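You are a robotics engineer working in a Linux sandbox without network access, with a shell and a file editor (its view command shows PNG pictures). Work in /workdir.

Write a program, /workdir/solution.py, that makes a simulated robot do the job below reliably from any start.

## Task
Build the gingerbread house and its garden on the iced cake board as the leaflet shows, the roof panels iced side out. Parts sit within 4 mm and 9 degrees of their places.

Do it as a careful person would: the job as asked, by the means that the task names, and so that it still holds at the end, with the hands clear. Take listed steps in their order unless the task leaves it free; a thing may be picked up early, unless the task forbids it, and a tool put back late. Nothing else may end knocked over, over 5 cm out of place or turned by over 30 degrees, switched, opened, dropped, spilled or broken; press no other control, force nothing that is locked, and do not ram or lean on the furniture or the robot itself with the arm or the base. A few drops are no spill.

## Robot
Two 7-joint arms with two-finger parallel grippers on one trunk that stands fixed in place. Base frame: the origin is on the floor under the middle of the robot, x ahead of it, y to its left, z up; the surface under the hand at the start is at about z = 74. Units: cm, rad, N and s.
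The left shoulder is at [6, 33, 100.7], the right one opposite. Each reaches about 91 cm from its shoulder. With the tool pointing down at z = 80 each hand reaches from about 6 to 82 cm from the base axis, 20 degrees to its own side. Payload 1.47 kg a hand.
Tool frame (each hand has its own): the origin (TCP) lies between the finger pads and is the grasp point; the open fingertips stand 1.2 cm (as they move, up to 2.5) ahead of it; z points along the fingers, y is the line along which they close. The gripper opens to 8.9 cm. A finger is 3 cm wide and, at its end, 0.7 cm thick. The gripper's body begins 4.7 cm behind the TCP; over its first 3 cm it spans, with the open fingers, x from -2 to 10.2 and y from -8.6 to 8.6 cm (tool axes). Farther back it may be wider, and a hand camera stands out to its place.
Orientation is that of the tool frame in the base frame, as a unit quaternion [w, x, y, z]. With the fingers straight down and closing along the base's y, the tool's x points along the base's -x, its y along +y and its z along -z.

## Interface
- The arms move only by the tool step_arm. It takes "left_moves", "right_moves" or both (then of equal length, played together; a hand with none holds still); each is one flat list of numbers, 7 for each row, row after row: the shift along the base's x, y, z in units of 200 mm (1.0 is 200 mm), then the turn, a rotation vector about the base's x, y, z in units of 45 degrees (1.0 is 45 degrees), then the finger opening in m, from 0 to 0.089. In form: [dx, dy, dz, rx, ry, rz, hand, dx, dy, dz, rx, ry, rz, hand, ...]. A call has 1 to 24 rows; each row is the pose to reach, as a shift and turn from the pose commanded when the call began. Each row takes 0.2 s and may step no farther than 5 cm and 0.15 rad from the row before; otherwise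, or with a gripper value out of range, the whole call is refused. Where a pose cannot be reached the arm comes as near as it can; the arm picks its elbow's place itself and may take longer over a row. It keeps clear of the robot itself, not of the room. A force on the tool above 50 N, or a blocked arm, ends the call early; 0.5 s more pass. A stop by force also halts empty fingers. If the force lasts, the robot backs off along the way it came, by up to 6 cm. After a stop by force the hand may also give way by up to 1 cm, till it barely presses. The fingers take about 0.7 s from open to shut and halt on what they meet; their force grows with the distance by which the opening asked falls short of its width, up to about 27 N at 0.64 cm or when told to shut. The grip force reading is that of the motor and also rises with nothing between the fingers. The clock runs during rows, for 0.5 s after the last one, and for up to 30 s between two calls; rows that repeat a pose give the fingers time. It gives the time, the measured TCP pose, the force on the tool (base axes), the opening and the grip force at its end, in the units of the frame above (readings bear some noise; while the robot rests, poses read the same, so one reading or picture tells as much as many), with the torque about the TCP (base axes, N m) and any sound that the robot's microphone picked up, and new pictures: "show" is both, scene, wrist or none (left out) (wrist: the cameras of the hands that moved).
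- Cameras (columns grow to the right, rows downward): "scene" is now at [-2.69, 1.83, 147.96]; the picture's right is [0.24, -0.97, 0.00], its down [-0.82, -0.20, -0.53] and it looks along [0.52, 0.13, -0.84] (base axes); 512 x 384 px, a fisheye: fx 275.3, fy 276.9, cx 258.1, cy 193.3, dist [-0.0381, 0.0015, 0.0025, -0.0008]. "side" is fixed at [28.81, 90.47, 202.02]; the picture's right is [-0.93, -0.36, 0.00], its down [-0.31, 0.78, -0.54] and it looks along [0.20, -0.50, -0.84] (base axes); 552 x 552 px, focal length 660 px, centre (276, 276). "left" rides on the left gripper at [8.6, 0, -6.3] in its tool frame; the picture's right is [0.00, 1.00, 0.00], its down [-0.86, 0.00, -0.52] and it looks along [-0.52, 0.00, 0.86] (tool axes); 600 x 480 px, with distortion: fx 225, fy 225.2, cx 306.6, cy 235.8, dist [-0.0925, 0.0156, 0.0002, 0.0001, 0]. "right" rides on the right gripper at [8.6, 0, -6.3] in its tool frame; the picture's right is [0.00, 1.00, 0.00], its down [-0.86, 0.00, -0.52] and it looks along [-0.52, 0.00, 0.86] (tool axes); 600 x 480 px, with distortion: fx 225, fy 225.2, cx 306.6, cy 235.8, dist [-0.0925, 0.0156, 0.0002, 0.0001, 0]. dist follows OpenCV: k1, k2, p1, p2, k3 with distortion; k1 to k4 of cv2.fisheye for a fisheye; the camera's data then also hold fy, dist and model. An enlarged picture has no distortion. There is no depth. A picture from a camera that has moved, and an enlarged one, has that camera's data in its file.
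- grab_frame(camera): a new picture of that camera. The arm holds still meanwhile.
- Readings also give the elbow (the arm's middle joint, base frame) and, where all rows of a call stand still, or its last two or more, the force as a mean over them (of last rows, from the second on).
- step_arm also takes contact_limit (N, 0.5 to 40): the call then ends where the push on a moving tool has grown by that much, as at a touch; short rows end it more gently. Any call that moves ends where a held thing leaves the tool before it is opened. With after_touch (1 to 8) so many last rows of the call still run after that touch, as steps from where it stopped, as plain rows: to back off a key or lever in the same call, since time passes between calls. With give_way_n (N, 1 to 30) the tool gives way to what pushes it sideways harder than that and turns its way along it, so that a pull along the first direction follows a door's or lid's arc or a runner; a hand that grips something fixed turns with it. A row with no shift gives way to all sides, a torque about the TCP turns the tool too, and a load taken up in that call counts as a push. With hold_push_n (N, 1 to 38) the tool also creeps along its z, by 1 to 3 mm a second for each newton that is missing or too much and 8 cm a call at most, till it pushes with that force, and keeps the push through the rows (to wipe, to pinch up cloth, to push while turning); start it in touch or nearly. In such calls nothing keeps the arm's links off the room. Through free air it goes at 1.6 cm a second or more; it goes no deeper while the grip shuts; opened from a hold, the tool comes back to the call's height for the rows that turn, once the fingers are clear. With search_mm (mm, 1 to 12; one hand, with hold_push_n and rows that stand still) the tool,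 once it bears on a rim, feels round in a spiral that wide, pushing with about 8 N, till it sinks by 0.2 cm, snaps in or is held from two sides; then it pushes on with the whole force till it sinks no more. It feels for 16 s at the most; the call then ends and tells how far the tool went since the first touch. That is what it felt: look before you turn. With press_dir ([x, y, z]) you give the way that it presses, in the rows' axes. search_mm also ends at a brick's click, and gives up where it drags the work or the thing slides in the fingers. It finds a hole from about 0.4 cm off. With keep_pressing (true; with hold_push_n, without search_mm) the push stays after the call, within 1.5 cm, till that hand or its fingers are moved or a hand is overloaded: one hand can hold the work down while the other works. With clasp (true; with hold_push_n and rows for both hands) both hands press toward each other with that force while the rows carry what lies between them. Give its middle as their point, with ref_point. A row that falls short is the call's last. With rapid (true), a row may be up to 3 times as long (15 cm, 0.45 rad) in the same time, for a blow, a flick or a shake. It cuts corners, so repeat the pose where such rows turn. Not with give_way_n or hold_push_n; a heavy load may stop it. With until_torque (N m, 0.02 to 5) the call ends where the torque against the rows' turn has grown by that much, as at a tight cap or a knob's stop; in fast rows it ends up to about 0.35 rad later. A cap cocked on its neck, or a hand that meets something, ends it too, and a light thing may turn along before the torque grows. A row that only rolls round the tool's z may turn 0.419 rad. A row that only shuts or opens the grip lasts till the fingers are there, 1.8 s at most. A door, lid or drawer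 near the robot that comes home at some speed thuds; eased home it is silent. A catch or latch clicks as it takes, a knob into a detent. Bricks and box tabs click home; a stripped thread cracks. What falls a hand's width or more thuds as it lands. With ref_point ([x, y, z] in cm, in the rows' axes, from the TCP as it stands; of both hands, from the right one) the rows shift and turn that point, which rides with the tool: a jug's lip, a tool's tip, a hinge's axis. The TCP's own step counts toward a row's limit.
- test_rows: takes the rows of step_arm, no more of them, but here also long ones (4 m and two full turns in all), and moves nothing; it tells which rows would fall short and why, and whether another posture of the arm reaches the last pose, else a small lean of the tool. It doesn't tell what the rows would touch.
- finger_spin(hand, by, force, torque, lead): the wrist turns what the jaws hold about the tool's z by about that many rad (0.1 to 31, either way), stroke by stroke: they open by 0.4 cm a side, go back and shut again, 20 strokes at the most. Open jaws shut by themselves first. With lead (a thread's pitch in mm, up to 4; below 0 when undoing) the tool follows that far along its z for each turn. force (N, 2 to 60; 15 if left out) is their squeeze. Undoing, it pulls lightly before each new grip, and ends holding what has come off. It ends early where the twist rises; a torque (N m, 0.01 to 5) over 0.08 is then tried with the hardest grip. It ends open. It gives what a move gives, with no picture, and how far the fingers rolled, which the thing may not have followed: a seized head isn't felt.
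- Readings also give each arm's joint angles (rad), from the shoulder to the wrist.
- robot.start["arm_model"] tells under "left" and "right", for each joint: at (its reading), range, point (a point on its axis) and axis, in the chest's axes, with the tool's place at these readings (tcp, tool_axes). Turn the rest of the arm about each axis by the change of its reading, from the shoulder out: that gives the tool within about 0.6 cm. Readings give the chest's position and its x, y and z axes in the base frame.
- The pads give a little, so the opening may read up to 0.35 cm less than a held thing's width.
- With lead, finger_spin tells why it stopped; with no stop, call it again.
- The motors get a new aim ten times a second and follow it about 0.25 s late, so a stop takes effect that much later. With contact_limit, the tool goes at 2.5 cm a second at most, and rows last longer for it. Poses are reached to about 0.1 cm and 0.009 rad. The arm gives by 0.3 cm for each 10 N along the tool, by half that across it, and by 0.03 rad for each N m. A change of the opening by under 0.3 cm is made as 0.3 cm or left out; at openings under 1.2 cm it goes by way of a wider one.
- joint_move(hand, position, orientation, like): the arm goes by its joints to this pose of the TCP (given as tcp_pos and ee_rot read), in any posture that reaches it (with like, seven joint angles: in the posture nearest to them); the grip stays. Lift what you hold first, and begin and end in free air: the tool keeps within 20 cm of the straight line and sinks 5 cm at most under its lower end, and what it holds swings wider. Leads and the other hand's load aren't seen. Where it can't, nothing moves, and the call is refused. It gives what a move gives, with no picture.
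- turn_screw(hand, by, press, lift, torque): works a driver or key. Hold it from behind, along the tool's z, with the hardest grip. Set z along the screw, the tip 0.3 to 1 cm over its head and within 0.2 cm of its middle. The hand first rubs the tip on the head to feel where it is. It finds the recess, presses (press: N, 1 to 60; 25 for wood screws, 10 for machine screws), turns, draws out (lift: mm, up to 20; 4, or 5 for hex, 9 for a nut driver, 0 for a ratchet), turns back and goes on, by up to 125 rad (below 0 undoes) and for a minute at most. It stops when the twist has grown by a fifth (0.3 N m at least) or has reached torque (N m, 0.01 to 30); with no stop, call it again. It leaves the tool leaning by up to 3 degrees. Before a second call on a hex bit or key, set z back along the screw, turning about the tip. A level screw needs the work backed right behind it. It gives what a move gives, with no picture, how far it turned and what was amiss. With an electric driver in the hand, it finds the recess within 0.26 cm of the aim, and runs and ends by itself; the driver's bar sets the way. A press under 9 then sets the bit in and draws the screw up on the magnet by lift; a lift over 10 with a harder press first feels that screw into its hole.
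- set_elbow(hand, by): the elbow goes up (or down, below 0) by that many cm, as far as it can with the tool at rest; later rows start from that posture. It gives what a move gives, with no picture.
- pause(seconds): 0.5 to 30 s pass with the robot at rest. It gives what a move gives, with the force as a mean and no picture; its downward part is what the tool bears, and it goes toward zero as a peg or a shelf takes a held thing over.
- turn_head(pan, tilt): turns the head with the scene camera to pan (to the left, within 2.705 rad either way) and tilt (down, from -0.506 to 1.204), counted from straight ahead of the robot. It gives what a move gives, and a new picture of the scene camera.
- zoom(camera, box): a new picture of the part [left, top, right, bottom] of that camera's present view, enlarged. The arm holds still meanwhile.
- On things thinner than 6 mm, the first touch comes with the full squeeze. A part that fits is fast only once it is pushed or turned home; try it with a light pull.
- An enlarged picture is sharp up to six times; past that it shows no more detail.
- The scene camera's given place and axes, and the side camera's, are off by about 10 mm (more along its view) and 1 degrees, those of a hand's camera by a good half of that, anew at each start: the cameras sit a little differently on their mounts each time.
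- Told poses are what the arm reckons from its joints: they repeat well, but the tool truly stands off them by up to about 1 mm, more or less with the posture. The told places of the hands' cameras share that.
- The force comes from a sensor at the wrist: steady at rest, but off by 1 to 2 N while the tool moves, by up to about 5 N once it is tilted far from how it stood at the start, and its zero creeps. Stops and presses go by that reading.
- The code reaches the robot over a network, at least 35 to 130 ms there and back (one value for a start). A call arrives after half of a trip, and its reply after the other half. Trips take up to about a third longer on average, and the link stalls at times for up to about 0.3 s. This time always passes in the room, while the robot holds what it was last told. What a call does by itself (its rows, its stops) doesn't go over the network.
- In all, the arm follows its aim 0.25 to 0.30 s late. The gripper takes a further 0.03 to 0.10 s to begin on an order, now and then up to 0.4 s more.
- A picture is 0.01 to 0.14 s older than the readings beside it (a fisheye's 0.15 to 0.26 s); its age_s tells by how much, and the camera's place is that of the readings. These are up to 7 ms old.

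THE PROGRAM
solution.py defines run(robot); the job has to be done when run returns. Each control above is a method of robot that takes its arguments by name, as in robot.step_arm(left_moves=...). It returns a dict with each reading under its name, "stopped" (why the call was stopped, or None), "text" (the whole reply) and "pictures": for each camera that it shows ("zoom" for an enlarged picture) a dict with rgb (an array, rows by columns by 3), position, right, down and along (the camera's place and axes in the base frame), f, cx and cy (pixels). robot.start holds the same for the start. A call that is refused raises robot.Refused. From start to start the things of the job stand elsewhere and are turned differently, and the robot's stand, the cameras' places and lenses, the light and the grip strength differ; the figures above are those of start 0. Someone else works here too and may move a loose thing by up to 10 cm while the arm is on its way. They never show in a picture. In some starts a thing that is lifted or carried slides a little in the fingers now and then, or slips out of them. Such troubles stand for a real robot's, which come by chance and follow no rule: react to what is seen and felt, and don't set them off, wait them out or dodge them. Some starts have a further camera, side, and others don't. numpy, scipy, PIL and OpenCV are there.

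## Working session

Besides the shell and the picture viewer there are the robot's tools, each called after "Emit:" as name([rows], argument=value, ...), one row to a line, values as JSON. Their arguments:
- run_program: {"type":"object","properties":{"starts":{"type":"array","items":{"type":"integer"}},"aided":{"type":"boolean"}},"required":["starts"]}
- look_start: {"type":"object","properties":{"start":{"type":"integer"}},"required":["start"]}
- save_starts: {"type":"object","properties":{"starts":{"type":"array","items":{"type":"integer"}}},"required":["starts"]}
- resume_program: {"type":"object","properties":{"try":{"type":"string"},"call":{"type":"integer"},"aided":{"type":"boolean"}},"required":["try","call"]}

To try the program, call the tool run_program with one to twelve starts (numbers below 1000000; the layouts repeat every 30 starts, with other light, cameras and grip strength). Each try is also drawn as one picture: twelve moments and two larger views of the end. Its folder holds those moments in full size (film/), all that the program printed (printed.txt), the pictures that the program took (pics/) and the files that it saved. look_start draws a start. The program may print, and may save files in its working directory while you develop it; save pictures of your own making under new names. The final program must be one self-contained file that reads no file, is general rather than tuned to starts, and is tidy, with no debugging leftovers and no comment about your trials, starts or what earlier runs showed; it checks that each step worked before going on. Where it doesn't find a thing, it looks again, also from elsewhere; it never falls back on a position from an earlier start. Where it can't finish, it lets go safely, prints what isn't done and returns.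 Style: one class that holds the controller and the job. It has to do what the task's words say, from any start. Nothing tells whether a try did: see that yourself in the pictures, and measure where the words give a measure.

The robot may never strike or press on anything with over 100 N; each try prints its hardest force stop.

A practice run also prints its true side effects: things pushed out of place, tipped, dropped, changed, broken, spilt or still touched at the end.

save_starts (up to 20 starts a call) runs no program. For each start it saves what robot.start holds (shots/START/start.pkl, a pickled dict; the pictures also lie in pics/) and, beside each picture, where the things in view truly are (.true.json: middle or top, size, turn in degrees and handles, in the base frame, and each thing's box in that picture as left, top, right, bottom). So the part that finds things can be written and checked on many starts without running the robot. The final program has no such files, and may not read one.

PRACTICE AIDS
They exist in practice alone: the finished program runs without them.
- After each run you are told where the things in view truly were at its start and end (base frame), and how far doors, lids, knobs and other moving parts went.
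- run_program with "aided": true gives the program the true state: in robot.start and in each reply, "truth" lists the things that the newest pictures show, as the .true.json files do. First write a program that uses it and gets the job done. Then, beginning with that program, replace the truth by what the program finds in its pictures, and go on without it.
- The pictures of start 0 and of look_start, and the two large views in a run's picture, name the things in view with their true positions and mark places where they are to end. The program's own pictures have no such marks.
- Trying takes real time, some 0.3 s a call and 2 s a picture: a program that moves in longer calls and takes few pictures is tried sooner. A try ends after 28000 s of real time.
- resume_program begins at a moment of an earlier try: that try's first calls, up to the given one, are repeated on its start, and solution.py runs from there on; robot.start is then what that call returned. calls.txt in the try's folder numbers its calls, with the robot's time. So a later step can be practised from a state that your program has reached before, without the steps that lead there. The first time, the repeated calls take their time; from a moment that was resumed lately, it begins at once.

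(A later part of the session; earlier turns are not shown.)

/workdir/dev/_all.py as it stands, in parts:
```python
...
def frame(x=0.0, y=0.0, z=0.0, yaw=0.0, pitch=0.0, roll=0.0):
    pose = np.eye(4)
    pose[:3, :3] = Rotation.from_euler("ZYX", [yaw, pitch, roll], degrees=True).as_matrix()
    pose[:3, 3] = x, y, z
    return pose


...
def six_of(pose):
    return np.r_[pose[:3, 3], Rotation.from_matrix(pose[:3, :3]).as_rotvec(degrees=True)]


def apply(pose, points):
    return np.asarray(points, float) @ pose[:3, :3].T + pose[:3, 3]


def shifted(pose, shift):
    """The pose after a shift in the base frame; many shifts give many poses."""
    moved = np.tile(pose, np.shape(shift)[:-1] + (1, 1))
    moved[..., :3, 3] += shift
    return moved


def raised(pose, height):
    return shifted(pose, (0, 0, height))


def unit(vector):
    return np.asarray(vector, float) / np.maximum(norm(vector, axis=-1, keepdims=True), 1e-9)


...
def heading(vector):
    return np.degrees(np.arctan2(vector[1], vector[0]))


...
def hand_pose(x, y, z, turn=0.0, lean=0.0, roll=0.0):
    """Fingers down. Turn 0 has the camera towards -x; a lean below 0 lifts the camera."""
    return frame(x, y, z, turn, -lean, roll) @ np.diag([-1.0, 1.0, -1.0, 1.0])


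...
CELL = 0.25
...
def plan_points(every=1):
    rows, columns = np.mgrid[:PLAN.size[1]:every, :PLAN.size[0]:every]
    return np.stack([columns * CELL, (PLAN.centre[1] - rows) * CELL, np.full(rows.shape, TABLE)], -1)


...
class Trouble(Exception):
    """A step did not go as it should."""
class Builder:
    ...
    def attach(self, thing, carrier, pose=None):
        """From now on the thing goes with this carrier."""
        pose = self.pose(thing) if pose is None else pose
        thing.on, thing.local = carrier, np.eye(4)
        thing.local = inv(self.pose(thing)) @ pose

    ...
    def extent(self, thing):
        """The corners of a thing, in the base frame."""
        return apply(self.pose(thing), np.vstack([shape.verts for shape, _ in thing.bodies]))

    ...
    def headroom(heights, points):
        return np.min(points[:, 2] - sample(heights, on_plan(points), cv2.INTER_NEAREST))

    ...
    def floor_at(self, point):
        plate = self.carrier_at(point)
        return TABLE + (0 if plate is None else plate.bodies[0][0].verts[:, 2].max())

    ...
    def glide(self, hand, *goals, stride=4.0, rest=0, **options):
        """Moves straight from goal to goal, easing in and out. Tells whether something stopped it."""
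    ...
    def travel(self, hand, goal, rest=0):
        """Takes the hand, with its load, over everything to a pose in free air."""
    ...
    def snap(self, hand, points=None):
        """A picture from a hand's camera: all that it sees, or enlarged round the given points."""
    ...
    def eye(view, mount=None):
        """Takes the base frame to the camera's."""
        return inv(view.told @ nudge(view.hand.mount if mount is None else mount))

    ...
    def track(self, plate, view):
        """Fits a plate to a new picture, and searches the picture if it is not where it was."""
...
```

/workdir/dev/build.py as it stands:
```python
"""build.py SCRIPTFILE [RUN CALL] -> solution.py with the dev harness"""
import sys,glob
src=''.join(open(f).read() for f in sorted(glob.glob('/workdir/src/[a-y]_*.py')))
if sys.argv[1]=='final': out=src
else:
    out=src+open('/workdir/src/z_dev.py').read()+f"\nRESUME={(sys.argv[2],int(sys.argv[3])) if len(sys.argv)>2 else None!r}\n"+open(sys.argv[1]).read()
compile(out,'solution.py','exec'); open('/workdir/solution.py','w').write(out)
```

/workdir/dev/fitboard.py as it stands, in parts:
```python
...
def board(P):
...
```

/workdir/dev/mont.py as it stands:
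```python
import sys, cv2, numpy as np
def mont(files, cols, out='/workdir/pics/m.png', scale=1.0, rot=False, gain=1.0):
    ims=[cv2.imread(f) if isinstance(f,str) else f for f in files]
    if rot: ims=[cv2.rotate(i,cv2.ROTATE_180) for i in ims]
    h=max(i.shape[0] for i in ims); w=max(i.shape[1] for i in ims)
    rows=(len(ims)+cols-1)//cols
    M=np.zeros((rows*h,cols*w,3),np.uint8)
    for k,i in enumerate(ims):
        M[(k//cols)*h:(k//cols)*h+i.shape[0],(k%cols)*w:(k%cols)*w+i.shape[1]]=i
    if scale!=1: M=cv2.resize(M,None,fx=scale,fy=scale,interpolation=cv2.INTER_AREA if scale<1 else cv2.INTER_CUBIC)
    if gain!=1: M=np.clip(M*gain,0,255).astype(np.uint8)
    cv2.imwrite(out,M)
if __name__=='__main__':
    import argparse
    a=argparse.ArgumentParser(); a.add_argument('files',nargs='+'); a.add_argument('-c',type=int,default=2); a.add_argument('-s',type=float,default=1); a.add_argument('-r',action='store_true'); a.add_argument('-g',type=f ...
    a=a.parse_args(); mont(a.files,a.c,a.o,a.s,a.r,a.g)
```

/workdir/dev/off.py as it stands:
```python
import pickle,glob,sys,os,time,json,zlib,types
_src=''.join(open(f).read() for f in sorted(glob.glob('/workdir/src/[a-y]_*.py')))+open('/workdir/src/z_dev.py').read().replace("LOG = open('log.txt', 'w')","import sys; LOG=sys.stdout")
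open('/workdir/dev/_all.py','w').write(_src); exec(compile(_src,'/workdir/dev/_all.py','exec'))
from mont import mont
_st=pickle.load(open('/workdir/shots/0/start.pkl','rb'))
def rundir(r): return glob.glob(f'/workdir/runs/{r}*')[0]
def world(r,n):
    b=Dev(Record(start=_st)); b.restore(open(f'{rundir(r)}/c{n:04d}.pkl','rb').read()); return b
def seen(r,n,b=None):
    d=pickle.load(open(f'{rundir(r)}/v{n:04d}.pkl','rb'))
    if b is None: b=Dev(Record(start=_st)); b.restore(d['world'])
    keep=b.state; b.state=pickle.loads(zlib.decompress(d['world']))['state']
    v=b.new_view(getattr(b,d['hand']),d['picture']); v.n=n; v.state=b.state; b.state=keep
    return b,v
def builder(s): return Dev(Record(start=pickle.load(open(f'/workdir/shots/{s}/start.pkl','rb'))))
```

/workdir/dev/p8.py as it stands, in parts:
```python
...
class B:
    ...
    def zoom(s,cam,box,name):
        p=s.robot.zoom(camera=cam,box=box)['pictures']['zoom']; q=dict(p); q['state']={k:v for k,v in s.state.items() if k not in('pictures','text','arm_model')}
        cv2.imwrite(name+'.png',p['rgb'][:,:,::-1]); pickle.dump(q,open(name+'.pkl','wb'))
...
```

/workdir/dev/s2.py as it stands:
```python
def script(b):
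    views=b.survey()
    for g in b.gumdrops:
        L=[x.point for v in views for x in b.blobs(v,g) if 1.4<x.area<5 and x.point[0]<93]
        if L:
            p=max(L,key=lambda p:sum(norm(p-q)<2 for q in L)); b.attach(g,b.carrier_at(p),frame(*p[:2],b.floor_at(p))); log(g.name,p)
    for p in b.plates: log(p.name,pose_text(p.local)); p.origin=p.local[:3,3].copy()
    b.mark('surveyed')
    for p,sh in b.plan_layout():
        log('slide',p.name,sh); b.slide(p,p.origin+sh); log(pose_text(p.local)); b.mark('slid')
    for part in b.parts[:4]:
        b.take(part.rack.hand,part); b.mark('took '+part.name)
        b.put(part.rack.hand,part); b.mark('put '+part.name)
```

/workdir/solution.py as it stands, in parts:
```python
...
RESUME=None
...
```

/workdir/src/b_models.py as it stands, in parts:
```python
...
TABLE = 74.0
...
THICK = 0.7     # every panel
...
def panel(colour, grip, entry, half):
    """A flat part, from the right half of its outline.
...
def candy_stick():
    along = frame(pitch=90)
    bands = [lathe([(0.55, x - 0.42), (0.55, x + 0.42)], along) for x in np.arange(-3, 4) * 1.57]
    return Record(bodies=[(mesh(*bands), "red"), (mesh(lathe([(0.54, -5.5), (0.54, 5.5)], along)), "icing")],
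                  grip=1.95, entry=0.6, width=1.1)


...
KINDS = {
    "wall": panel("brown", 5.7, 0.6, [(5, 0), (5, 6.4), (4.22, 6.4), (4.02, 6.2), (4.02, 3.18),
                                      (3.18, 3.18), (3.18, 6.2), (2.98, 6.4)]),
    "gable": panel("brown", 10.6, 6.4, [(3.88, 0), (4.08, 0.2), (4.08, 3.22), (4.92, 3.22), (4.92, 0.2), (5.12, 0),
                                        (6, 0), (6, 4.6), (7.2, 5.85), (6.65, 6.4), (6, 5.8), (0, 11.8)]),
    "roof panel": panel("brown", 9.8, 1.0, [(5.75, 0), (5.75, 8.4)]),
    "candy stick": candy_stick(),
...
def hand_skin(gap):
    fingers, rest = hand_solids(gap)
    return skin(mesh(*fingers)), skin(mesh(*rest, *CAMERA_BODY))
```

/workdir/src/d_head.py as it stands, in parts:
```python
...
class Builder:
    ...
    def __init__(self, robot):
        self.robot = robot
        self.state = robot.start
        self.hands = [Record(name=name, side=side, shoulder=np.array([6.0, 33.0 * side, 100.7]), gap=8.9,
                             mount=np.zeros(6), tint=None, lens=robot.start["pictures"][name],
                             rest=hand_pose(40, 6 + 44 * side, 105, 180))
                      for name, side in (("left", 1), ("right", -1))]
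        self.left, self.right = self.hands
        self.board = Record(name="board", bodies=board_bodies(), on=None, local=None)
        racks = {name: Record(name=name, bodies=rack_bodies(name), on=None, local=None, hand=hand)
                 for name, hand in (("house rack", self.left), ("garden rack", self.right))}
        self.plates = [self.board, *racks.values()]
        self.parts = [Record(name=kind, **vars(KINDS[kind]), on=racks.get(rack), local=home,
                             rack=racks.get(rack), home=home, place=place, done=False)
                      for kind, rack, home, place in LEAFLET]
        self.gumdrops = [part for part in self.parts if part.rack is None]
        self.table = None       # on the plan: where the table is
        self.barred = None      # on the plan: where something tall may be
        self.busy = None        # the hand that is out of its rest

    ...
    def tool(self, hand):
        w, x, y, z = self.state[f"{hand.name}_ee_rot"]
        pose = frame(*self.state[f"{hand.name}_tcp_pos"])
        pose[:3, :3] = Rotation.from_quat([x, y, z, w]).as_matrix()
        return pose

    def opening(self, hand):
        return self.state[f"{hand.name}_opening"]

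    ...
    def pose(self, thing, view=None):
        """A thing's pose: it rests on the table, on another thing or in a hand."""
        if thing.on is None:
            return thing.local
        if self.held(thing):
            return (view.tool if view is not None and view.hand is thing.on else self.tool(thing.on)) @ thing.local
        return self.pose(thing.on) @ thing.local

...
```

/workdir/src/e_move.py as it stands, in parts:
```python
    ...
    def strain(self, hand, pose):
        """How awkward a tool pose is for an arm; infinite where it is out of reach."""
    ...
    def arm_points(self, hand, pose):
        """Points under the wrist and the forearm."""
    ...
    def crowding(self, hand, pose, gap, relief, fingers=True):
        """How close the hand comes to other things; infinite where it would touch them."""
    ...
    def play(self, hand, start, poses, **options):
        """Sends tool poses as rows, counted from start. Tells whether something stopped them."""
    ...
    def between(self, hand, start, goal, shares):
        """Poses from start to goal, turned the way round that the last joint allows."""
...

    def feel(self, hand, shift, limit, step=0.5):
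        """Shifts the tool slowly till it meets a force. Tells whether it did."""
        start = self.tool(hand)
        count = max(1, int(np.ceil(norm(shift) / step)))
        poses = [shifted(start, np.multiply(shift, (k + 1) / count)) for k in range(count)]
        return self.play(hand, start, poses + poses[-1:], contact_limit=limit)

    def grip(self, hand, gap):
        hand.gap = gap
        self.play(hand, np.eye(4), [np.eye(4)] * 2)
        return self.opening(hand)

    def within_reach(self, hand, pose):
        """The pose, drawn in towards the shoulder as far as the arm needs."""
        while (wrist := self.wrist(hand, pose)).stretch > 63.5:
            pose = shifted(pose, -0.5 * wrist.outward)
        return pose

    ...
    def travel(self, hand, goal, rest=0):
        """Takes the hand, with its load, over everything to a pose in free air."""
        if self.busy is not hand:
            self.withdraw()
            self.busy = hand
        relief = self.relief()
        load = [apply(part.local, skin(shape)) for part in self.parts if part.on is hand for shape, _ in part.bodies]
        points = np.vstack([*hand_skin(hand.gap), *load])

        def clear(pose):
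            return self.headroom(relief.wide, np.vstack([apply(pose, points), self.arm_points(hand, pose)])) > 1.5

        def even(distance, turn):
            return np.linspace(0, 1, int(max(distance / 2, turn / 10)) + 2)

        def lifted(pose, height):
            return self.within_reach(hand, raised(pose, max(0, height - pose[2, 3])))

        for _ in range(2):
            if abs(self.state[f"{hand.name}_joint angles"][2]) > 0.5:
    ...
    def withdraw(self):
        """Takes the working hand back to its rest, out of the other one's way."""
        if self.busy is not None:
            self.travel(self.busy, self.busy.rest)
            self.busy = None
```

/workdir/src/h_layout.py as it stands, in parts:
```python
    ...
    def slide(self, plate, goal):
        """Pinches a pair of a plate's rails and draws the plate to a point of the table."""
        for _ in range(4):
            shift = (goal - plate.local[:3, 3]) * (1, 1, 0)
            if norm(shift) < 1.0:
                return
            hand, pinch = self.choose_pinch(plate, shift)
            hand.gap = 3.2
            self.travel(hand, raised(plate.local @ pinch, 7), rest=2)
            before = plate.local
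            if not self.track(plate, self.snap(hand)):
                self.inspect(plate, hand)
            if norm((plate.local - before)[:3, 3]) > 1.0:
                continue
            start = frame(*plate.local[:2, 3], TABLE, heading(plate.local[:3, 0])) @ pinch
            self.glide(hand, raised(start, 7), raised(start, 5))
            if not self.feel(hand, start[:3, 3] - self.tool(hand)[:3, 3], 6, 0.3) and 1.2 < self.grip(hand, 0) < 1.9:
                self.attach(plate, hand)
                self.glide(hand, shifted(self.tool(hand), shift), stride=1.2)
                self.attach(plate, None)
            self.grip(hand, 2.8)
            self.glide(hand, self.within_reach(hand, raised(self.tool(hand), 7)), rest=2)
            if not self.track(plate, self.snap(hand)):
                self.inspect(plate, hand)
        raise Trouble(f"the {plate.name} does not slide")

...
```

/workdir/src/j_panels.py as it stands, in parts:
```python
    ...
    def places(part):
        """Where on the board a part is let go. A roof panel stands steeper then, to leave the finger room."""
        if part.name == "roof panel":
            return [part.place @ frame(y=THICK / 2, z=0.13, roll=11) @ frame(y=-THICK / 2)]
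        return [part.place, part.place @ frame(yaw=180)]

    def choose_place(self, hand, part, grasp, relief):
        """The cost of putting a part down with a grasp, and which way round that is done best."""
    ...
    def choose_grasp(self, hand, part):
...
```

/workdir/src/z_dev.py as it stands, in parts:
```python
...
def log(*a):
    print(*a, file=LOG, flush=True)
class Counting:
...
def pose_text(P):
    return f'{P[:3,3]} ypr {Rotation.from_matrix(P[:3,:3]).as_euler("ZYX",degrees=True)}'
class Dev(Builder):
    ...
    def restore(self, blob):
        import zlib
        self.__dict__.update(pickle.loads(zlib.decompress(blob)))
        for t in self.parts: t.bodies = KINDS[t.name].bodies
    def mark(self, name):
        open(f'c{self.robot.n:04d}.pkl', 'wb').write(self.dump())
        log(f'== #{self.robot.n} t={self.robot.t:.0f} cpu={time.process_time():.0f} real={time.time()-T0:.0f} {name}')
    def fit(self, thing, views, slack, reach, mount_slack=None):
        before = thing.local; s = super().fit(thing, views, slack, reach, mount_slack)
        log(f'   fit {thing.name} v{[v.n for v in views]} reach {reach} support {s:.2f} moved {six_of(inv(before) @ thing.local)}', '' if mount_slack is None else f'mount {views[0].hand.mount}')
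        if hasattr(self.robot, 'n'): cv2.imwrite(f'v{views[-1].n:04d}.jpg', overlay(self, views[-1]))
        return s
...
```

View /workdir/pics/m.png

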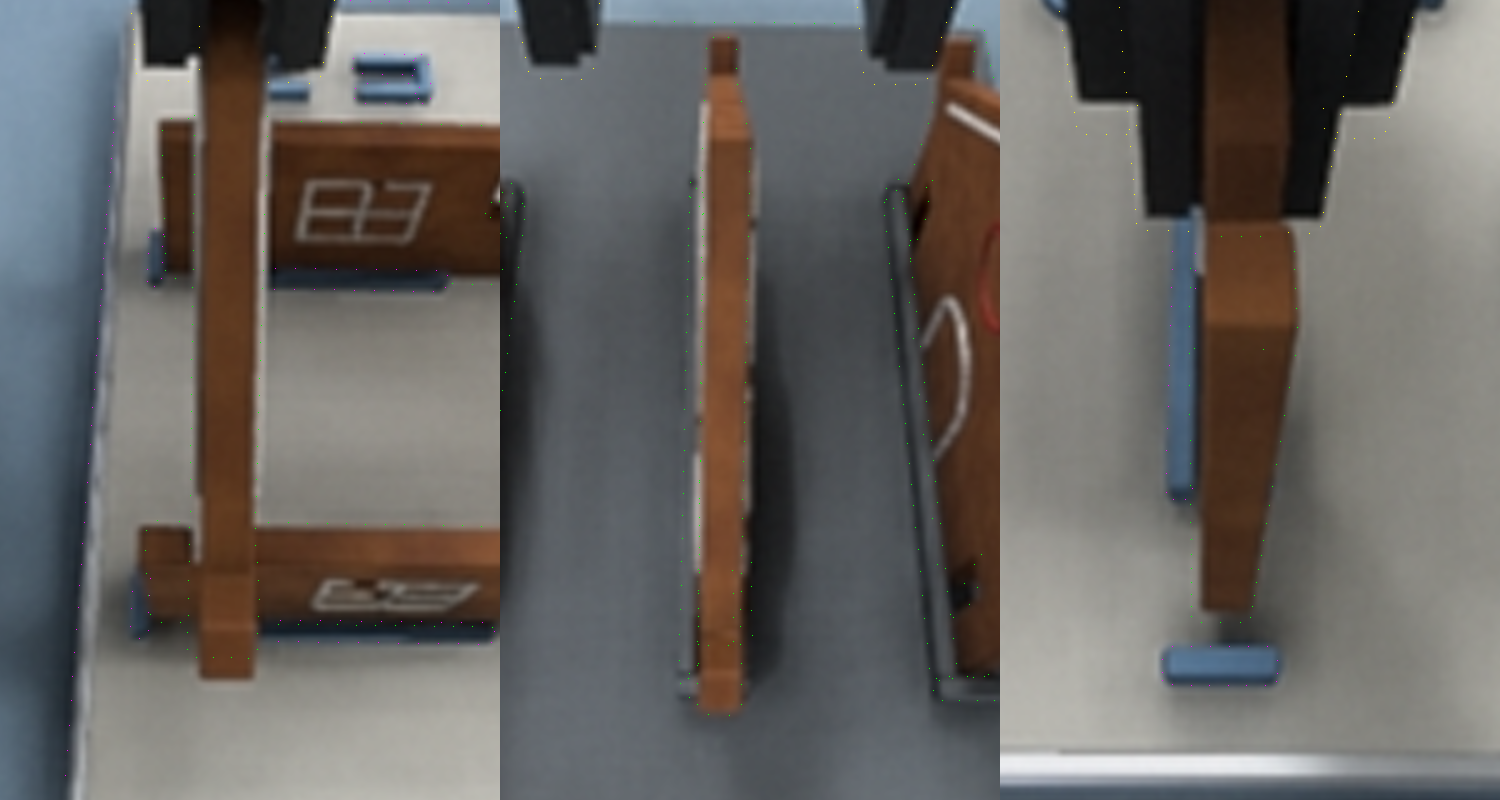

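```bash
cd /workdir; python - <<'E'
p='src/z_dev.py'; s=open(p).read()
s=s.replace('''    def mark(self, name):''','''    def compare(self, thing):
        T = self.state.get('truth')
        if not T or 'gumdrop' in thing.name or 'rack' in thing.name: return ''
        V = np.vstack([sh.verts for sh, _ in thing.bodies]); P = self.pose(thing); c = apply(P, (V.min(0) + V.max(0)) / 2)
        t = min((t for t in T if thing.name in t['name']), key=lambda t: norm(t['centre'] - c), default=None)
        if t is None: return ''
        return f"true-belief {(t['centre'] - c) @ P[:3, :3]} yaw {(t['yaw'] - heading(P[:3, 0]) + 90) % 180 - 90:.1f} tilt {t['tilt']}"
    def servo(self, hand, goal, within=0.03):
        n = self.robot.n; super().servo(hand, goal, within); log(f'   servo {self.robot.n - n}x', six_of(inv(goal) @ self.tool(hand)))
    def mark(self, name):''')
s=s.replace("""f'mount {views[0].hand.mount}')""","""f'mount {views[0].hand.mount}', self.compare(thing) if mount_slack is None else '')""")
open(p,'w').write(s)
p='src/d_head.py'; s=open(p).read()
s=s.replace('''rest=hand_pose(40, 6 + 44 * side, 105, 180))
                      for name, side in (("left", 1), ("right", -1))]''','''rest=hand_pose(*rest, 106, 180))
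                      for name, side, rest in (("left", 1, (30, 60)), ("right", -1, (36, -46)))]''')
open(p,'w').write(s)
E
cat > dev/s3.py <<'E'
def script(b):
    h=b.left; part=b.parts[2]
    def own(tag):
        b.state=b.robot.pause(seconds=0.5); v=b.snap(h); keep=part.local
        log(tag,b.compare(part),b.opening(h)); b.fit(part,[v],(0.3,0.06,0.02,0.4,0.02,0.2),0.4); part.local=keep
    def head(tag):
        r=b.robot.grab_frame(camera='scene'); p=r['pictures']['scene']
        C=np.eye(4); C[:3,:3]=np.array([p['right'],p['down'],p['along']]).T; C[:3,3]=p['position']
        c=apply(inv(C),apply(b.pose(part),(0,0,6))); th=np.arctan2(norm(c[:2]),c[2]); u=unit(c[:2])*th*(1-0.038*th**2)*p['f']+(p['cx'],p['cy'])
        z=b.robot.zoom(camera='scene',box=[int(u[0]-52),int(u[1]-39),int(u[0]+52),int(u[1]+39)])['pictures']['zoom']; cv2.imwrite(tag+'.png',z['rgb'][:,:,::-1])
    own('lifted'); head('h0')
    b.glide(h,raised(b.tool(h),8)); own('up'); head('h1')
    b.travel(h,hand_pose(45,10,95,90)); own('over'); head('h2')
    b.travel(h,hand_pose(45,10,95,-90)); own('turned'); head('h3')
E
python dev/build.py dev/s3.py 013_start6 125
```

```text
(no output)
```

Emit:
resume_program(try="013_start6", call=125, aided=true)

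```text
start 6: the program crashed; ended at 349 s after 0 calls; force stops 0; side effects: ginger gable0 is still touched; picture: runs/014_start6/film.png
truly, at the start (base frame, cm): iced cake board middle [64.5, 1.3, 75.0], turned 176.0 degrees; gingerbread wall middle [62.6, 44.9, 78.2], turned -91.0 degrees; gingerbread gable middle [80.5, 38.2, 80.9], turned -91.0 degrees; gingerbread roof panel middle [68.5, 38.4, 79.2], turned -91.0 degrees; tree foot middle [72.3, -26.3, 77.5], turned -100.0 degrees; tree top middle [77.7, -27.3, 78.8], turned -100.0 degrees; gingerbread man middle [66.8, -25.4, 78.1], turned -100.0 degrees; gingerbread fence middle [61.5, -23.9, 76.6], turned -100.0 degrees; gingerbread wall middle [62.4, 32.1, 78.2], turned -91.0 degrees; gingerbread gable middle [86.0, 38.1, 80.9], turned -91.0 degrees; gingerbread roof panel middle [74.3, 38.3, 79.2], turned -91.0 degrees; tree foot middle [70.5, -36.2, 77.5], turned -100.0 degrees; tree top middle [76.0, -37.1, 78.8], turned -100.0 degrees; gingerbread man middle [65.1, -35.2, 78.1], turned -100.0 degrees; gingerbread fence middle [59.6, -34.8, 76.6], turned -100.0 degrees; candy stick middle [76.8, 27.8, 76.3], turned -1.0 degrees
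truly, at the end (base frame, cm): iced cake board middle [46.5, 2.7, 75.0], turned 176.0 degrees; gingerbread wall middle [50.6, -2.1, 78.6], turned -94.0 degrees; gingerbread gable middle [67.3, 36.5, 81.1], turned -91.0 degrees; gingerbread roof panel middle [55.3, 36.8, 79.2], turned -92.0 degrees; tree foot middle [66.5, -26.3, 77.5], turned -99.0 degrees; tree top middle [71.9, -27.2, 78.8], turned -99.0 degrees; gingerbread man middle [61.1, -25.4, 78.1], turned -99.0 degrees; gingerbread fence middle [55.7, -24.0, 76.6], turned -99.0 degrees; gingerbread wall middle [41.7, -1.5, 78.6], turned -94.0 degrees; gingerbread gable middle [72.8, 36.5, 80.9], turned -92.0 degrees; gingerbread roof panel middle [61.1, 36.8, 79.2], turned -92.0 degrees; tree foot middle [64.8, -36.1, 77.5], turned -99.0 degrees; tree top middle [70.3, -37.0, 78.8], turned -99.0 degrees; gingerbread man middle [59.4, -35.2, 78.1], turned -99.0 degrees; gingerbread fence middle [53.9, -34.9, 76.6], turned -99.0 degrees; candy stick middle [63.6, 26.2, 76.3], turned -2.0 degrees
Traceback (most recent call last):
  File "solution.py", line 1263, in run
    b = Dev(Counting(robot))
  File "solution.py", line 413, in __init__
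    mount=np.zeros(6), tint=None, lens=robot.start["pictures"][name],
                                       ~~~~~~~~~~~~~~~~~~~~~~~^^^^^^
KeyError: 'left'
```

```bash
cd /workdir; python - <<'E'
p='src/z_dev.py'; s=open(p).read()
s=s.replace('''    b = Dev(Counting(robot))
    if RESUME:
        state = b.state
''','''    b = Dev.__new__(Dev) if RESUME else Dev(Counting(robot))
    if RESUME:
        state = robot.start; b.robot = Counting(robot)
''')
open(p,'w').write(s)
E
python dev/build.py dev/s3.py 013_start6 125; sed -n 119,128p runs/013_start6/calls.txt; cd dev; python - <<'E'
from off import *
b=world('013_start6',125); print(pose_text(b.tool(b.left)), b.state['left_opening'], b.state['left_grasp_force'], b.state['left_contact_force'], b.parts[2].local, b.compare(b.parts[2]))
E
```

```text
119 333.7 s zoom
120 340.1 s step_arm
121 340.2 s zoom
122 342.3 s step_arm
123 345.8 s step_arm
124 347.1 s step_arm
125 349.0 s step_arm
126 354.8 s step_arm
127 357.4 s step_arm
128 357.5 s zoom
[67.28 36.63 87.62] ypr [-90.97  -0.   179.84] 0.68 27.2 [0.1, 0.4, -0.5] [[ 1.   -0.    0.   -0.04]
 [-0.   -1.   -0.   -0.  ]
 [-0.   -0.   -1.   10.58]
 [ 0.    0.    0.    1.  ]] true-belief [ 0.17  0.04 -1.84] yaw -0.0 tilt 0
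```

Emit:
resume_program(try="013_start6", call=125, aided=true)

```text
start 6: the program ran to its end; ended at 372 s after 20 calls; force stops 0; side effects: ginger gable0 is still touched; picture: runs/015_start6/film.png
truly, at the start (base frame, cm): iced cake board middle [64.5, 1.3, 75.0], turned 176.0 degrees; gingerbread wall middle [62.6, 44.9, 78.2], turned -91.0 degrees; gingerbread gable middle [80.5, 38.2, 80.9], turned -91.0 degrees; gingerbread roof panel middle [68.5, 38.4, 79.2], turned -91.0 degrees; tree foot middle [72.3, -26.3, 77.5], turned -100.0 degrees; tree top middle [77.7, -27.3, 78.8], turned -100.0 degrees; gingerbread man middle [66.8, -25.4, 78.1], turned -100.0 degrees; gingerbread fence middle [61.5, -23.9, 76.6], turned -100.0 degrees; gingerbread wall middle [62.4, 32.1, 78.2], turned -91.0 degrees; gingerbread gable middle [86.0, 38.1, 80.9], turned -91.0 degrees; gingerbread roof panel middle [74.3, 38.3, 79.2], turned -91.0 degrees; tree foot middle [70.5, -36.2, 77.5], turned -100.0 degrees; tree top middle [76.0, -37.1, 78.8], turned -100.0 degrees; gingerbread man middle [65.1, -35.2, 78.1], turned -100.0 degrees; gingerbread fence middle [59.6, -34.8, 76.6], turned -100.0 degrees; candy stick middle [76.8, 27.8, 76.3], turned -1.0 degrees
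truly, at the end (base frame, cm): iced cake board middle [46.5, 2.7, 75.0], turned 176.0 degrees; gingerbread wall middle [50.6, -2.1, 78.6], turned -94.0 degrees; gingerbread gable middle [45.0, 10.1, 88.5], turned 90.0 degrees; gingerbread roof panel middle [55.3, 36.8, 79.2], turned -92.0 degrees; tree foot middle [66.5, -26.3, 77.5], turned -99.0 degrees; tree top middle [71.9, -27.2, 78.8], turned -99.0 degrees; gingerbread man middle [61.1, -25.4, 78.1], turned -99.0 degrees; gingerbread fence middle [55.7, -24.0, 76.6], turned -99.0 degrees; gingerbread wall middle [41.7, -1.5, 78.6], turned -94.0 degrees; gingerbread gable middle [72.8, 36.5, 80.9], turned -92.0 degrees; gingerbread roof panel middle [61.1, 36.8, 79.2], turned -92.0 degrees; tree foot middle [64.8, -36.1, 77.5], turned -99.0 degrees; tree top middle [70.3, -37.0, 78.8], turned -99.0 degrees; gingerbread man middle [59.4, -35.2, 78.1], turned -99.0 degrees; gingerbread fence middle [53.9, -34.9, 76.6], turned -99.0 degrees; candy stick middle [63.6, 26.2, 76.3], turned -2.0 degrees
```

```bash
cd /workdir/runs/015_start6; cat log.txt | cut -c1-170; python ../../dev/mont.py h0.png h1.png h2.png h3.png -c 4 -s 0.7
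```

```text
lifted true-belief [ 0.17  0.   -1.93] yaw -0.0 tilt 0 0.68
   fit gable v[127] reach 0.4 support 0.76 moved [ 0.21 -0.01 -0.    0.22  0.    0.04]  true-belief [-0.04  0.03 -1.93] yaw -0.1 tilt 0
up true-belief [ 0.07  0.03 -1.9 ] yaw -0.0 tilt 0 0.68
   fit gable v[132] reach 0.4 support 0.98 moved [ 0.26  0.01 -0.   -0.02  0.    0.02]  true-belief [-0.2   0.01 -1.9 ] yaw -0.0 tilt 0
over true-belief [ 0.12 -0.03 -1.82] yaw 0.0 tilt 0 0.68
   fit gable v[137] reach 0.4 support 0.85 moved [ 0.23  0.   -0.   -0.03  0.   -0.02]  true-belief [-0.12 -0.03 -1.82] yaw 0.0 tilt 0
turned true-belief [ 0.1  -0.03 -1.86] yaw 0.0 tilt 0 0.68
   fit gable v[143] reach 0.4 support 0.97 moved [ 0.25  0.   -0.    0.03  0.    0.03]  true-belief [-0.15 -0.03 -1.86] yaw -0.0 tilt 0
== #145 t=371 cpu=5 real=70 end
```

View /workdir/pics/m.png

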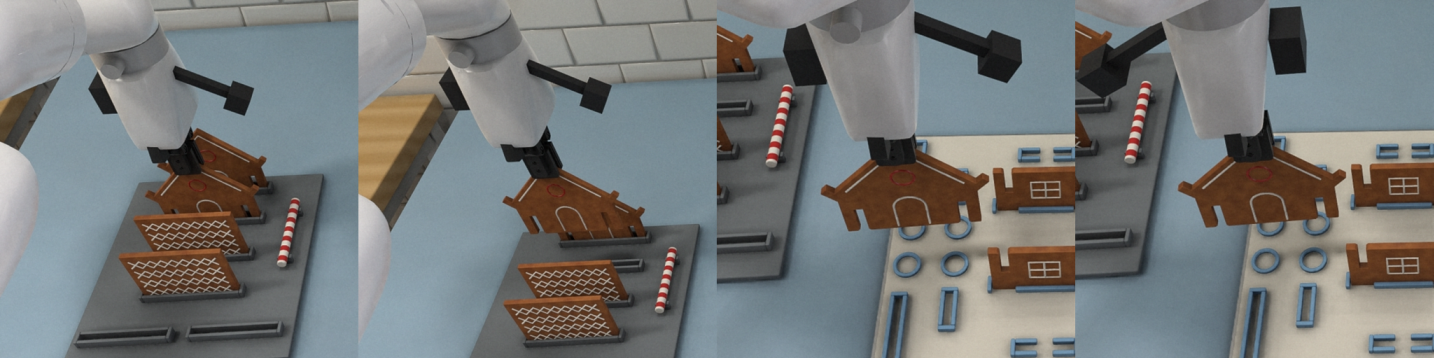

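```bash
cd /workdir; python - <<'E'
p='src/b_models.py'; s=open(p).read()
s=s.replace('panel("brown", 9.8, 1.0,','panel("brown", 8.3, 1.0,').replace('grip=1.95, entry=0.6','grip=2.0, entry=0.6')
open(p,'w').write(s)
p='src/e_move.py'; s=open(p).read()
s=s.replace('''        points = np.vstack([*hand_skin(hand.gap), *load])

        def clear(pose):
            return self.headroom(relief.wide, np.vstack([apply(pose, points), self.arm_points(hand, pose)])) > 1.5
''','''        points = np.vstack(hand_skin(hand.gap))

        def clear(pose):
            sagged = [apply(raised(pose, -2.5), part) for part in load]
            return self.headroom(relief.wide, np.vstack([apply(pose, points), self.arm_points(hand, pose), *sagged])) > 1.5
''')
a=s.index('    def feel'); b=s.index('    def grip')
s=s[:a]+'''    def feel(self, hand, goal, limit, step):
        """Goes slowly to a pose, in pieces that each aim anew, till it meets a force. Tells whether it did."""
        def even(distance, turn):
            count = max(1, int(np.ceil(max(distance / step, turn / 2))))
            return np.arange(1, count + 1) / count

        line = self.between(hand, self.tool(hand), goal, even)
        for first in range(0, len(line), 16):
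            start = self.tool(hand)
            poses = self.between(hand, start, line[first:first + 16][-1], even)
            if self.play(hand, start, poses + poses[-1:], contact_limit=limit):
                return True
        return False

    def servo(self, hand, goal, within=0.035):
        """Brings the tool to a pose close by, as exactly as it reads."""
        for _ in range(4):
            self.glide(hand, goal, rest=2)
            miss = six_of(inv(goal) @ self.tool(hand))
            if norm(miss[:2]) < within and norm(miss[3:]) < 8 * within:
                break

    def lift(self, hand, height, **options):
        return self.glide(hand, self.within_reach(hand, raised(self.tool(hand), height)), **options)

'''+s[b:]
open(p,'w').write(s)
p='src/h_layout.py'; s=open(p).read()
s=s.replace("self.feel(hand, start[:3, 3] - self.tool(hand)[:3, 3], 6, 0.3)","self.feel(hand, start, 6, 0.3)")
s=s.replace("self.glide(hand, self.within_reach(hand, raised(self.tool(hand), 7)), rest=2)","self.lift(hand, 7, rest=2)")
open(p,'w').write(s)
p='src/j_panels.py'; s=open(p).read()
s=s[:s.index('    def servo')]
s=s.replace('''            return [part.place @ frame(y=THICK / 2, z=0.13, roll=11) @ frame(y=-THICK / 2)]
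        return [part.place, part.place @ frame(yaw=180)]''','''            return [part.place @ frame(y=THICK / 2, z=0.13, roll=11) @ frame(y=-THICK / 2)]
        return [raised(part.place, 0.45 * (part.name == "candy stick")) @ frame(yaw=yaw) for yaw in (0, 180)]''')
s+='''    def free_spots(self, near, radius, avoid=None):
        """Points of the bare table with room round them, the nearest first."""
        bare = self.table & (self.relief().exact < TABLE + 0.2) & (True if avoid is None else ~avoid)
        room = cv2.distanceTransform(np.uint8(bare), cv2.DIST_L2, 3) * CELL
        points = plan_points(8)[room[::8, ::8] > radius]
        return points[np.argsort(norm((points - near)[:, :2], axis=1))]

    def close_on(self, hand, part, grasp):
        """Lowers the open fingers over a standing part and shuts them."""
        pose = self.pose(part)
        upright = frame(*pose[:2, 3], pose[2, 3] if part.name == "candy stick" else self.floor_at(pose[:3, 3]),
                        heading(pose[:3, 0]))
        self.servo(hand, raised(upright @ grasp, max(0, self.tool(hand)[2, 3] - (upright @ grasp)[2, 3] - 2.5)), 0.08)
        if self.feel(hand, upright @ grasp, 6, 0.35) or not -0.35 < self.grip(hand, 0) - part.width < 0.2:
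            self.grip(hand, 3.0)
            self.lift(hand, 5)
            raise Trouble(f"the {part.name} did not come between the fingers")
        seen = inv(self.tool(hand)) @ upright
        part.on, part.local = hand, inv(grasp)
        part.local[[0, 2], 3] = seen[[0, 2], 3]
        self.lift(hand, 2, stride=0.8)

    def take(self, hand, part):
        """Takes a part out of its rack."""
        grasp = self.choose_grasp(hand, part)
        hand.gap = 3.0
        self.travel(hand, self.within_reach(hand, raised(self.pose(part) @ grasp, 7)), rest=2)
        before, view = self.pose(part), self.snap(hand)
        if not self.track(part.on, view) or norm((self.pose(part) - before)[:3, 3]) > 1.5:
            raise Trouble("the rack has moved")
        if self.fit(part, [view], (0.1, 0.05, 0.03, 1, 0.2, 0.3), 0.3) < 0.4:
            raise Trouble(f"the {part.name} is not in its rack")
        self.close_on(hand, part, grasp)

    def regrip(self, hand, part):
        """Stands a panel that has slid in the fingers on the table and takes it anew."""
        grasp, relief = inv(part.local), self.relief()
        spots = (frame(*point, heading(self.pose(part)[:3, 0]) + yaw)
                 for point in self.free_spots(self.tool(hand)[:3, 3], part.foot / 2 + 3) for yaw in (0, 90, -90))
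        spot = next((spot for spot in spots if self.strain(hand, raised(spot @ grasp, 5)) < 1.5
                     and self.crowding(hand, spot @ grasp, 2.0, relief) == 0), None)
        if spot is None:
            raise Trouble(f"no room to stand the {part.name}")
        self.travel(hand, raised(spot @ grasp, 4.5))
        self.feel(hand, raised(spot @ grasp, -0.3), 3, 0.15)
        log("   stood at", self.tool(hand)[2, 3] - (spot @ grasp)[2, 3], self.compare(part))
        self.grip(hand, 1.8)
        self.attach(part, None, spot)
        self.feel(hand, spot @ grasp, 6, 0.3)
        self.fit(part, [self.snap(hand, self.extent(part))], (1, 0.2, 0.01, 2, 0.01, 2), 1.0)
        self.close_on(hand, part, hand_pose(0, 0, part.grip, *self.turn_and_lean(grasp)))

    @staticmethod
    def turn_and_lean(grasp):
        turn = 180 * round(heading(-grasp[:3, 0]) / 180)
        return turn, np.degrees(np.arcsin(-grasp[2, 0]))

    def still_held(self, hand, part):
        """Fits the held part to the hand's own picture. Tells whether it sits as it was gripped."""
        before = part.local
        slack = (0.3, 0.06, 0.01, 0.4, 0.01, 0.2)
        support = self.fit(part, [self.snap(hand, self.extent(part))], slack, 0.5)
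        if support > 0.5 and abs((inv(before) @ part.local)[0, 3]) < 0.17:
            return True
        part.local = before
        return False

    def put(self, hand, part):
        """Sets the held part into its place on the board."""
        cost, place = self.choose_place(hand, part, inv(part.local), self.relief())
        if cost == np.inf:
            raise Trouble(f"no way to place the {part.name}")

        def goal():
            return self.board.local @ place @ inv(part.local)

        self.travel(hand, self.within_reach(hand, raised(goal(), part.entry + 3.5)), rest=2)
        if not self.still_held(hand, part):
            self.regrip(hand, part)
            return self.put(hand, part)
        if not self.track(self.board, self.snap(hand)):
            raise Trouble("the board has moved")
        step = 0.22 if part.entry > 2 else 0.09
        for along, across in [(0, 0), (0, 1), (0, -1), (1, 0), (-1, 0), (1, 1), (-1, -1), (1, -1), (-1, 1)]:
            aim = shifted(goal(), (self.board.local @ place)[:3, :2] @ (along * step, across * step))
            if not self.feel(hand, raised(aim, part.entry + 0.4), 5, 0.35):
                self.servo(hand, raised(aim, part.entry + 0.4))
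                self.feel(hand, raised(aim, -0.1), 7, 0.14)
            log("   sank", along, across, six_of(inv(goal()) @ self.tool(hand)), self.state[hand.name + "_contact_force"], self.compare(part))
            if self.tool(hand)[2, 3] - aim[2, 3] < (1.0 if part.entry > 2 else 0.28):
                break
            self.lift(hand, 0.6, stride=0.6)
        else:
            raise Trouble(f"the {part.name} does not go into its place")
        roof, stick = part.name == "roof panel", part.name == "candy stick"
        self.attach(part, self.board, self.board.local @ (part.place if roof or stick else place))
        self.grip(hand, 1.3 if roof else 1.6 if stick else 2.0)
        self.glide(hand, self.tool(hand) @ frame(z=-3.5), stride=0.6)
        self.lift(hand, 3.5, rest=2)
        view = self.snap(hand)
        self.track(self.board, view)
        self.fit(part, [view], (0.5, 0.5, 0.3, 5, 3, 3), 0.5)
        part.done = True
'''
open(p,'w').write(s)
p='src/z_dev.py'; s=open(p).read()
s=s.replace('within=0.03)','within=0.035)').replace("for t in self.parts: t.bodies = KINDS[t.name].bodies","for t in self.parts: t.__dict__.update(vars(KINDS[t.name]))")
open(p,'w').write(s)
E
sed -i 's/for part in b.parts\[:4\]:/for part in b.parts[:11]+b.parts[15:]:/' dev/s2.py; cat >> dev/s2.py <<'E'
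    for p in b.plates:
        b.slide(p,p.origin); log(pose_text(p.local),p.origin); b.mark('back')
    b.withdraw()
E
python dev/build.py dev/s2.py
```

```text
(no output)
```

Emit:
run_program(starts=[0,6,4], aided=true)

```text
start 0: the program ran to its end; ended at 167 s after 50 calls; force stops 0; side effects: none; picture: runs/016_start0/film.png
truly, at the start (base frame, cm): iced cake board middle [51.1, 14.6, 75.0], turned 170.0 degrees; gingerbread wall middle [47.6, 59.6, 78.2], turned -115.0 degrees; gingerbread gable middle [61.2, 46.2, 80.9], turned -115.0 degrees; gingerbread roof panel middle [50.3, 51.3, 79.2], turned -115.0 degrees; tree foot middle [73.1, -9.6, 77.5], turned -86.0 degrees; tree top middle [78.6, -9.3, 78.8], turned -86.0 degrees; gingerbread man middle [67.6, -10.0, 78.1], turned -86.0 degrees; gingerbread fence middle [62.1, -9.8, 76.6], turned -86.0 degrees; gingerbread wall middle [42.2, 48.1, 78.2], turned -115.0 degrees; gingerbread gable middle [66.1, 43.8, 80.9], turned -115.0 degrees; gingerbread roof panel middle [55.6, 48.8, 79.2], turned -115.0 degrees; tree foot middle [73.7, -19.6, 77.5], turned -86.0 degrees; tree top middle [79.2, -19.3, 78.8], turned -86.0 degrees; gingerbread man middle [68.2, -20.0, 78.1], turned -86.0 degrees; gingerbread fence middle [62.8, -20.8, 76.6], turned -86.0 degrees; candy stick middle [53.6, 38.2, 76.3], turned -25.0 degrees
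truly, at the end (base frame, cm): iced cake board middle [51.1, 14.6, 75.0], turned 170.0 degrees; gingerbread wall middle [47.6, 59.6, 78.2], turned -115.0 degrees; gingerbread gable middle [61.2, 46.2, 80.9], turned -115.0 degrees; gingerbread roof panel middle [50.3, 51.3, 79.2], turned -115.0 degrees; tree foot middle [73.1, -9.6, 77.5], turned -86.0 degrees; tree top middle [78.6, -9.3, 78.8], turned -86.0 degrees; gingerbread man middle [67.6, -10.0, 78.1], turned -86.0 degrees; gingerbread fence middle [62.1, -9.8, 76.6], turned -86.0 degrees; gingerbread wall middle [42.2, 48.1, 78.2], turned -115.0 degrees; gingerbread gable middle [66.1, 43.8, 80.9], turned -115.0 degrees; gingerbread roof panel middle [55.6, 48.8, 79.2], turned -115.0 degrees; tree foot middle [73.7, -19.6, 77.5], turned -86.0 degrees; tree top middle [79.2, -19.3, 78.8], turned -86.0 degrees; gingerbread man middle [68.2, -20.0, 78.1], turned -86.0 degrees; gingerbread fence middle [62.8, -20.8, 76.6], turned -86.0 degrees; candy stick middle [53.6, 38.2, 76.3], turned -25.0 degrees
^^^^^^
  File "solution.py", line 719, in look_from
    self.travel(hand, pose, rest=2)
    ~~~~~~~~~~~^^^^^^^^^^^^^^^^^^^^
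  File "solution.py", line 662, in travel
    raise Trouble(f"the {hand.name} hand did not get where it should")
<run_path>.Trouble: the right hand did not get where it should

start 6: the program ran to its end; ended at 1069 s after 464 calls; force stops 0; side effects: ginger ridge is still touched; picture: runs/016_start6/film.png
truly, at the start (base frame, cm): iced cake board middle [64.5, 1.3, 75.0], turned 176.0 degrees; gingerbread wall middle [62.6, 44.9, 78.2], turned -91.0 degrees; gingerbread gable middle [80.5, 38.2, 80.9], turned -91.0 degrees; gingerbread roof panel middle [68.5, 38.4, 79.2], turned -91.0 degrees; tree foot middle [72.3, -26.3, 77.5], turned -100.0 degrees; tree top middle [77.7, -27.3, 78.8], turned -100.0 degrees; gingerbread man middle [66.8, -25.4, 78.1], turned -100.0 degrees; gingerbread fence middle [61.5, -23.9, 76.6], turned -100.0 degrees; gingerbread wall middle [62.4, 32.1, 78.2], turned -91.0 degrees; gingerbread gable middle [86.0, 38.1, 80.9], turned -91.0 degrees; gingerbread roof panel middle [74.3, 38.3, 79.2], turned -91.0 degrees; tree foot middle [70.5, -36.2, 77.5], turned -100.0 degrees; tree top middle [76.0, -37.1, 78.8], turned -100.0 degrees; gingerbread man middle [65.1, -35.2, 78.1], turned -100.0 degrees; gingerbread fence middle [59.6, -34.8, 76.6], turned -100.0 degrees; candy stick middle [76.8, 27.8, 76.3], turned -1.0 degrees
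truly, at the end (base frame, cm): iced cake board middle [48.1, 1.1, 75.0], turned 175.0 degrees; gingerbread wall middle [52.2, -3.8, 78.6], turned -95.0 degrees; gingerbread gable middle [47.5, -7.1, 81.3], turned -5.0 degrees; gingerbread roof panel middle [51.0, -3.7, 84.4], turned 86.0 degrees; tree foot middle [66.5, -26.3, 77.5], turned -99.0 degrees; tree top middle [71.9, -27.2, 78.8], turned -99.0 degrees; gingerbread man middle [61.1, -25.4, 78.1], turned -99.0 degrees; gingerbread fence middle [55.7, -24.0, 76.6], turned -99.0 degrees; gingerbread wall middle [43.2, -3.1, 78.6], turned -94.0 degrees; gingerbread gable middle [48.0, 0.2, 81.3], turned 176.0 degrees; gingerbread roof panel middle [44.5, -3.3, 84.4], turned -94.0 degrees; tree foot middle [64.9, -36.1, 77.5], turned -99.0 degrees; tree top middle [70.3, -37.0, 78.8], turned -99.0 degrees; gingerbread man middle [59.5, -35.3, 78.1], turned -99.0 degrees; gingerbread fence middle [54.0, -35.0, 76.6], turned -99.0 degrees; candy stick middle [47.6, -3.5, 92.6], turned -94.0 degrees
~~~~~^^^^^^^^^^^^
  File "solution.py", line 1191, in regrip
    for point in self.free_spots(self.tool(hand)[:3, 3], part.foot / 2 + 3) for yaw in (0, 90, -90))
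                                                         ^^^^^^^^^
AttributeError: 'types.SimpleNamespace' object has no attribute 'foot'

start 4: the program ran to its end; ended at 301 s after 130 calls; force stops 0; side effects: ginger wall0 is still touched; picture: runs/016_start4/film.png
truly, at the start (base frame, cm): iced cake board middle [66.1, -0.3, 75.0], turned -85.0 degrees; gingerbread wall middle [44.0, 38.6, 78.2], turned -96.0 degrees; gingerbread gable middle [61.3, 30.4, 80.9], turned -96.0 degrees; gingerbread roof panel middle [49.4, 31.6, 79.2], turned -96.0 degrees; tree foot middle [64.4, -26.5, 77.5], turned -88.0 degrees; tree top middle [69.9, -26.3, 78.8], turned -88.0 degrees; gingerbread man middle [58.9, -26.7, 78.1], turned -88.0 degrees; gingerbread fence middle [53.4, -26.4, 76.6], turned -88.0 degrees; gingerbread wall middle [42.8, 25.8, 78.2], turned -96.0 degrees; gingerbread gable middle [66.8, 29.9, 80.9], turned -96.0 degrees; gingerbread roof panel middle [55.1, 31.0, 79.2], turned -96.0 degrees; tree foot middle [64.8, -36.5, 77.5], turned -88.0 degrees; tree top middle [70.3, -36.3, 78.8], turned -88.0 degrees; gingerbread man middle [59.3, -36.7, 78.1], turned -88.0 degrees; gingerbread fence middle [53.8, -37.4, 76.6], turned -88.0 degrees; candy stick middle [56.8, 20.4, 76.3], turned -6.0 degrees
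truly, at the end (base frame, cm): iced cake board middle [47.1, -1.9, 75.0], turned -86.0 degrees; gingerbread wall middle [51.6, 2.8, 79.9], turned -176.0 degrees; gingerbread gable middle [61.3, 30.4, 80.9], turned -96.0 degrees; gingerbread roof panel middle [49.4, 31.6, 79.2], turned -96.0 degrees; tree foot middle [64.4, -26.5, 77.5], turned -88.0 degrees; tree top middle [69.9, -26.3, 78.8], turned -88.0 degrees; gingerbread man middle [58.9, -26.7, 78.1], turned -88.0 degrees; gingerbread fence middle [53.4, -26.4, 76.6], turned -88.0 degrees; gingerbread wall middle [42.8, 25.8, 78.2], turned -96.0 degrees; gingerbread gable middle [66.8, 29.9, 80.9], turned -96.0 degrees; gingerbread roof panel middle [55.1, 31.0, 79.2], turned -96.0 degrees; tree foot middle [64.8, -36.5, 77.5], turned -88.0 degrees; tree top middle [70.3, -36.3, 78.8], turned -88.0 degrees; gingerbread man middle [59.3, -36.7, 78.1], turned -88.0 degrees; gingerbread fence middle [53.8, -37.4, 76.6], turned -88.0 degrees; candy stick middle [56.8, 20.4, 76.3], turned -6.0 degrees
~~~~^^^
  File "solution.py", line 1343, in script
    b.put(part.rack.hand,part); b.mark('put '+part.name)
    ~~~~~^^^^^^^^^^^^^^^^^^^^^
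  File "solution.py", line 1246, in put
    raise Trouble(f"the {part.name} does not go into its place")
<run_path>.Trouble: the wall does not go into its place
```

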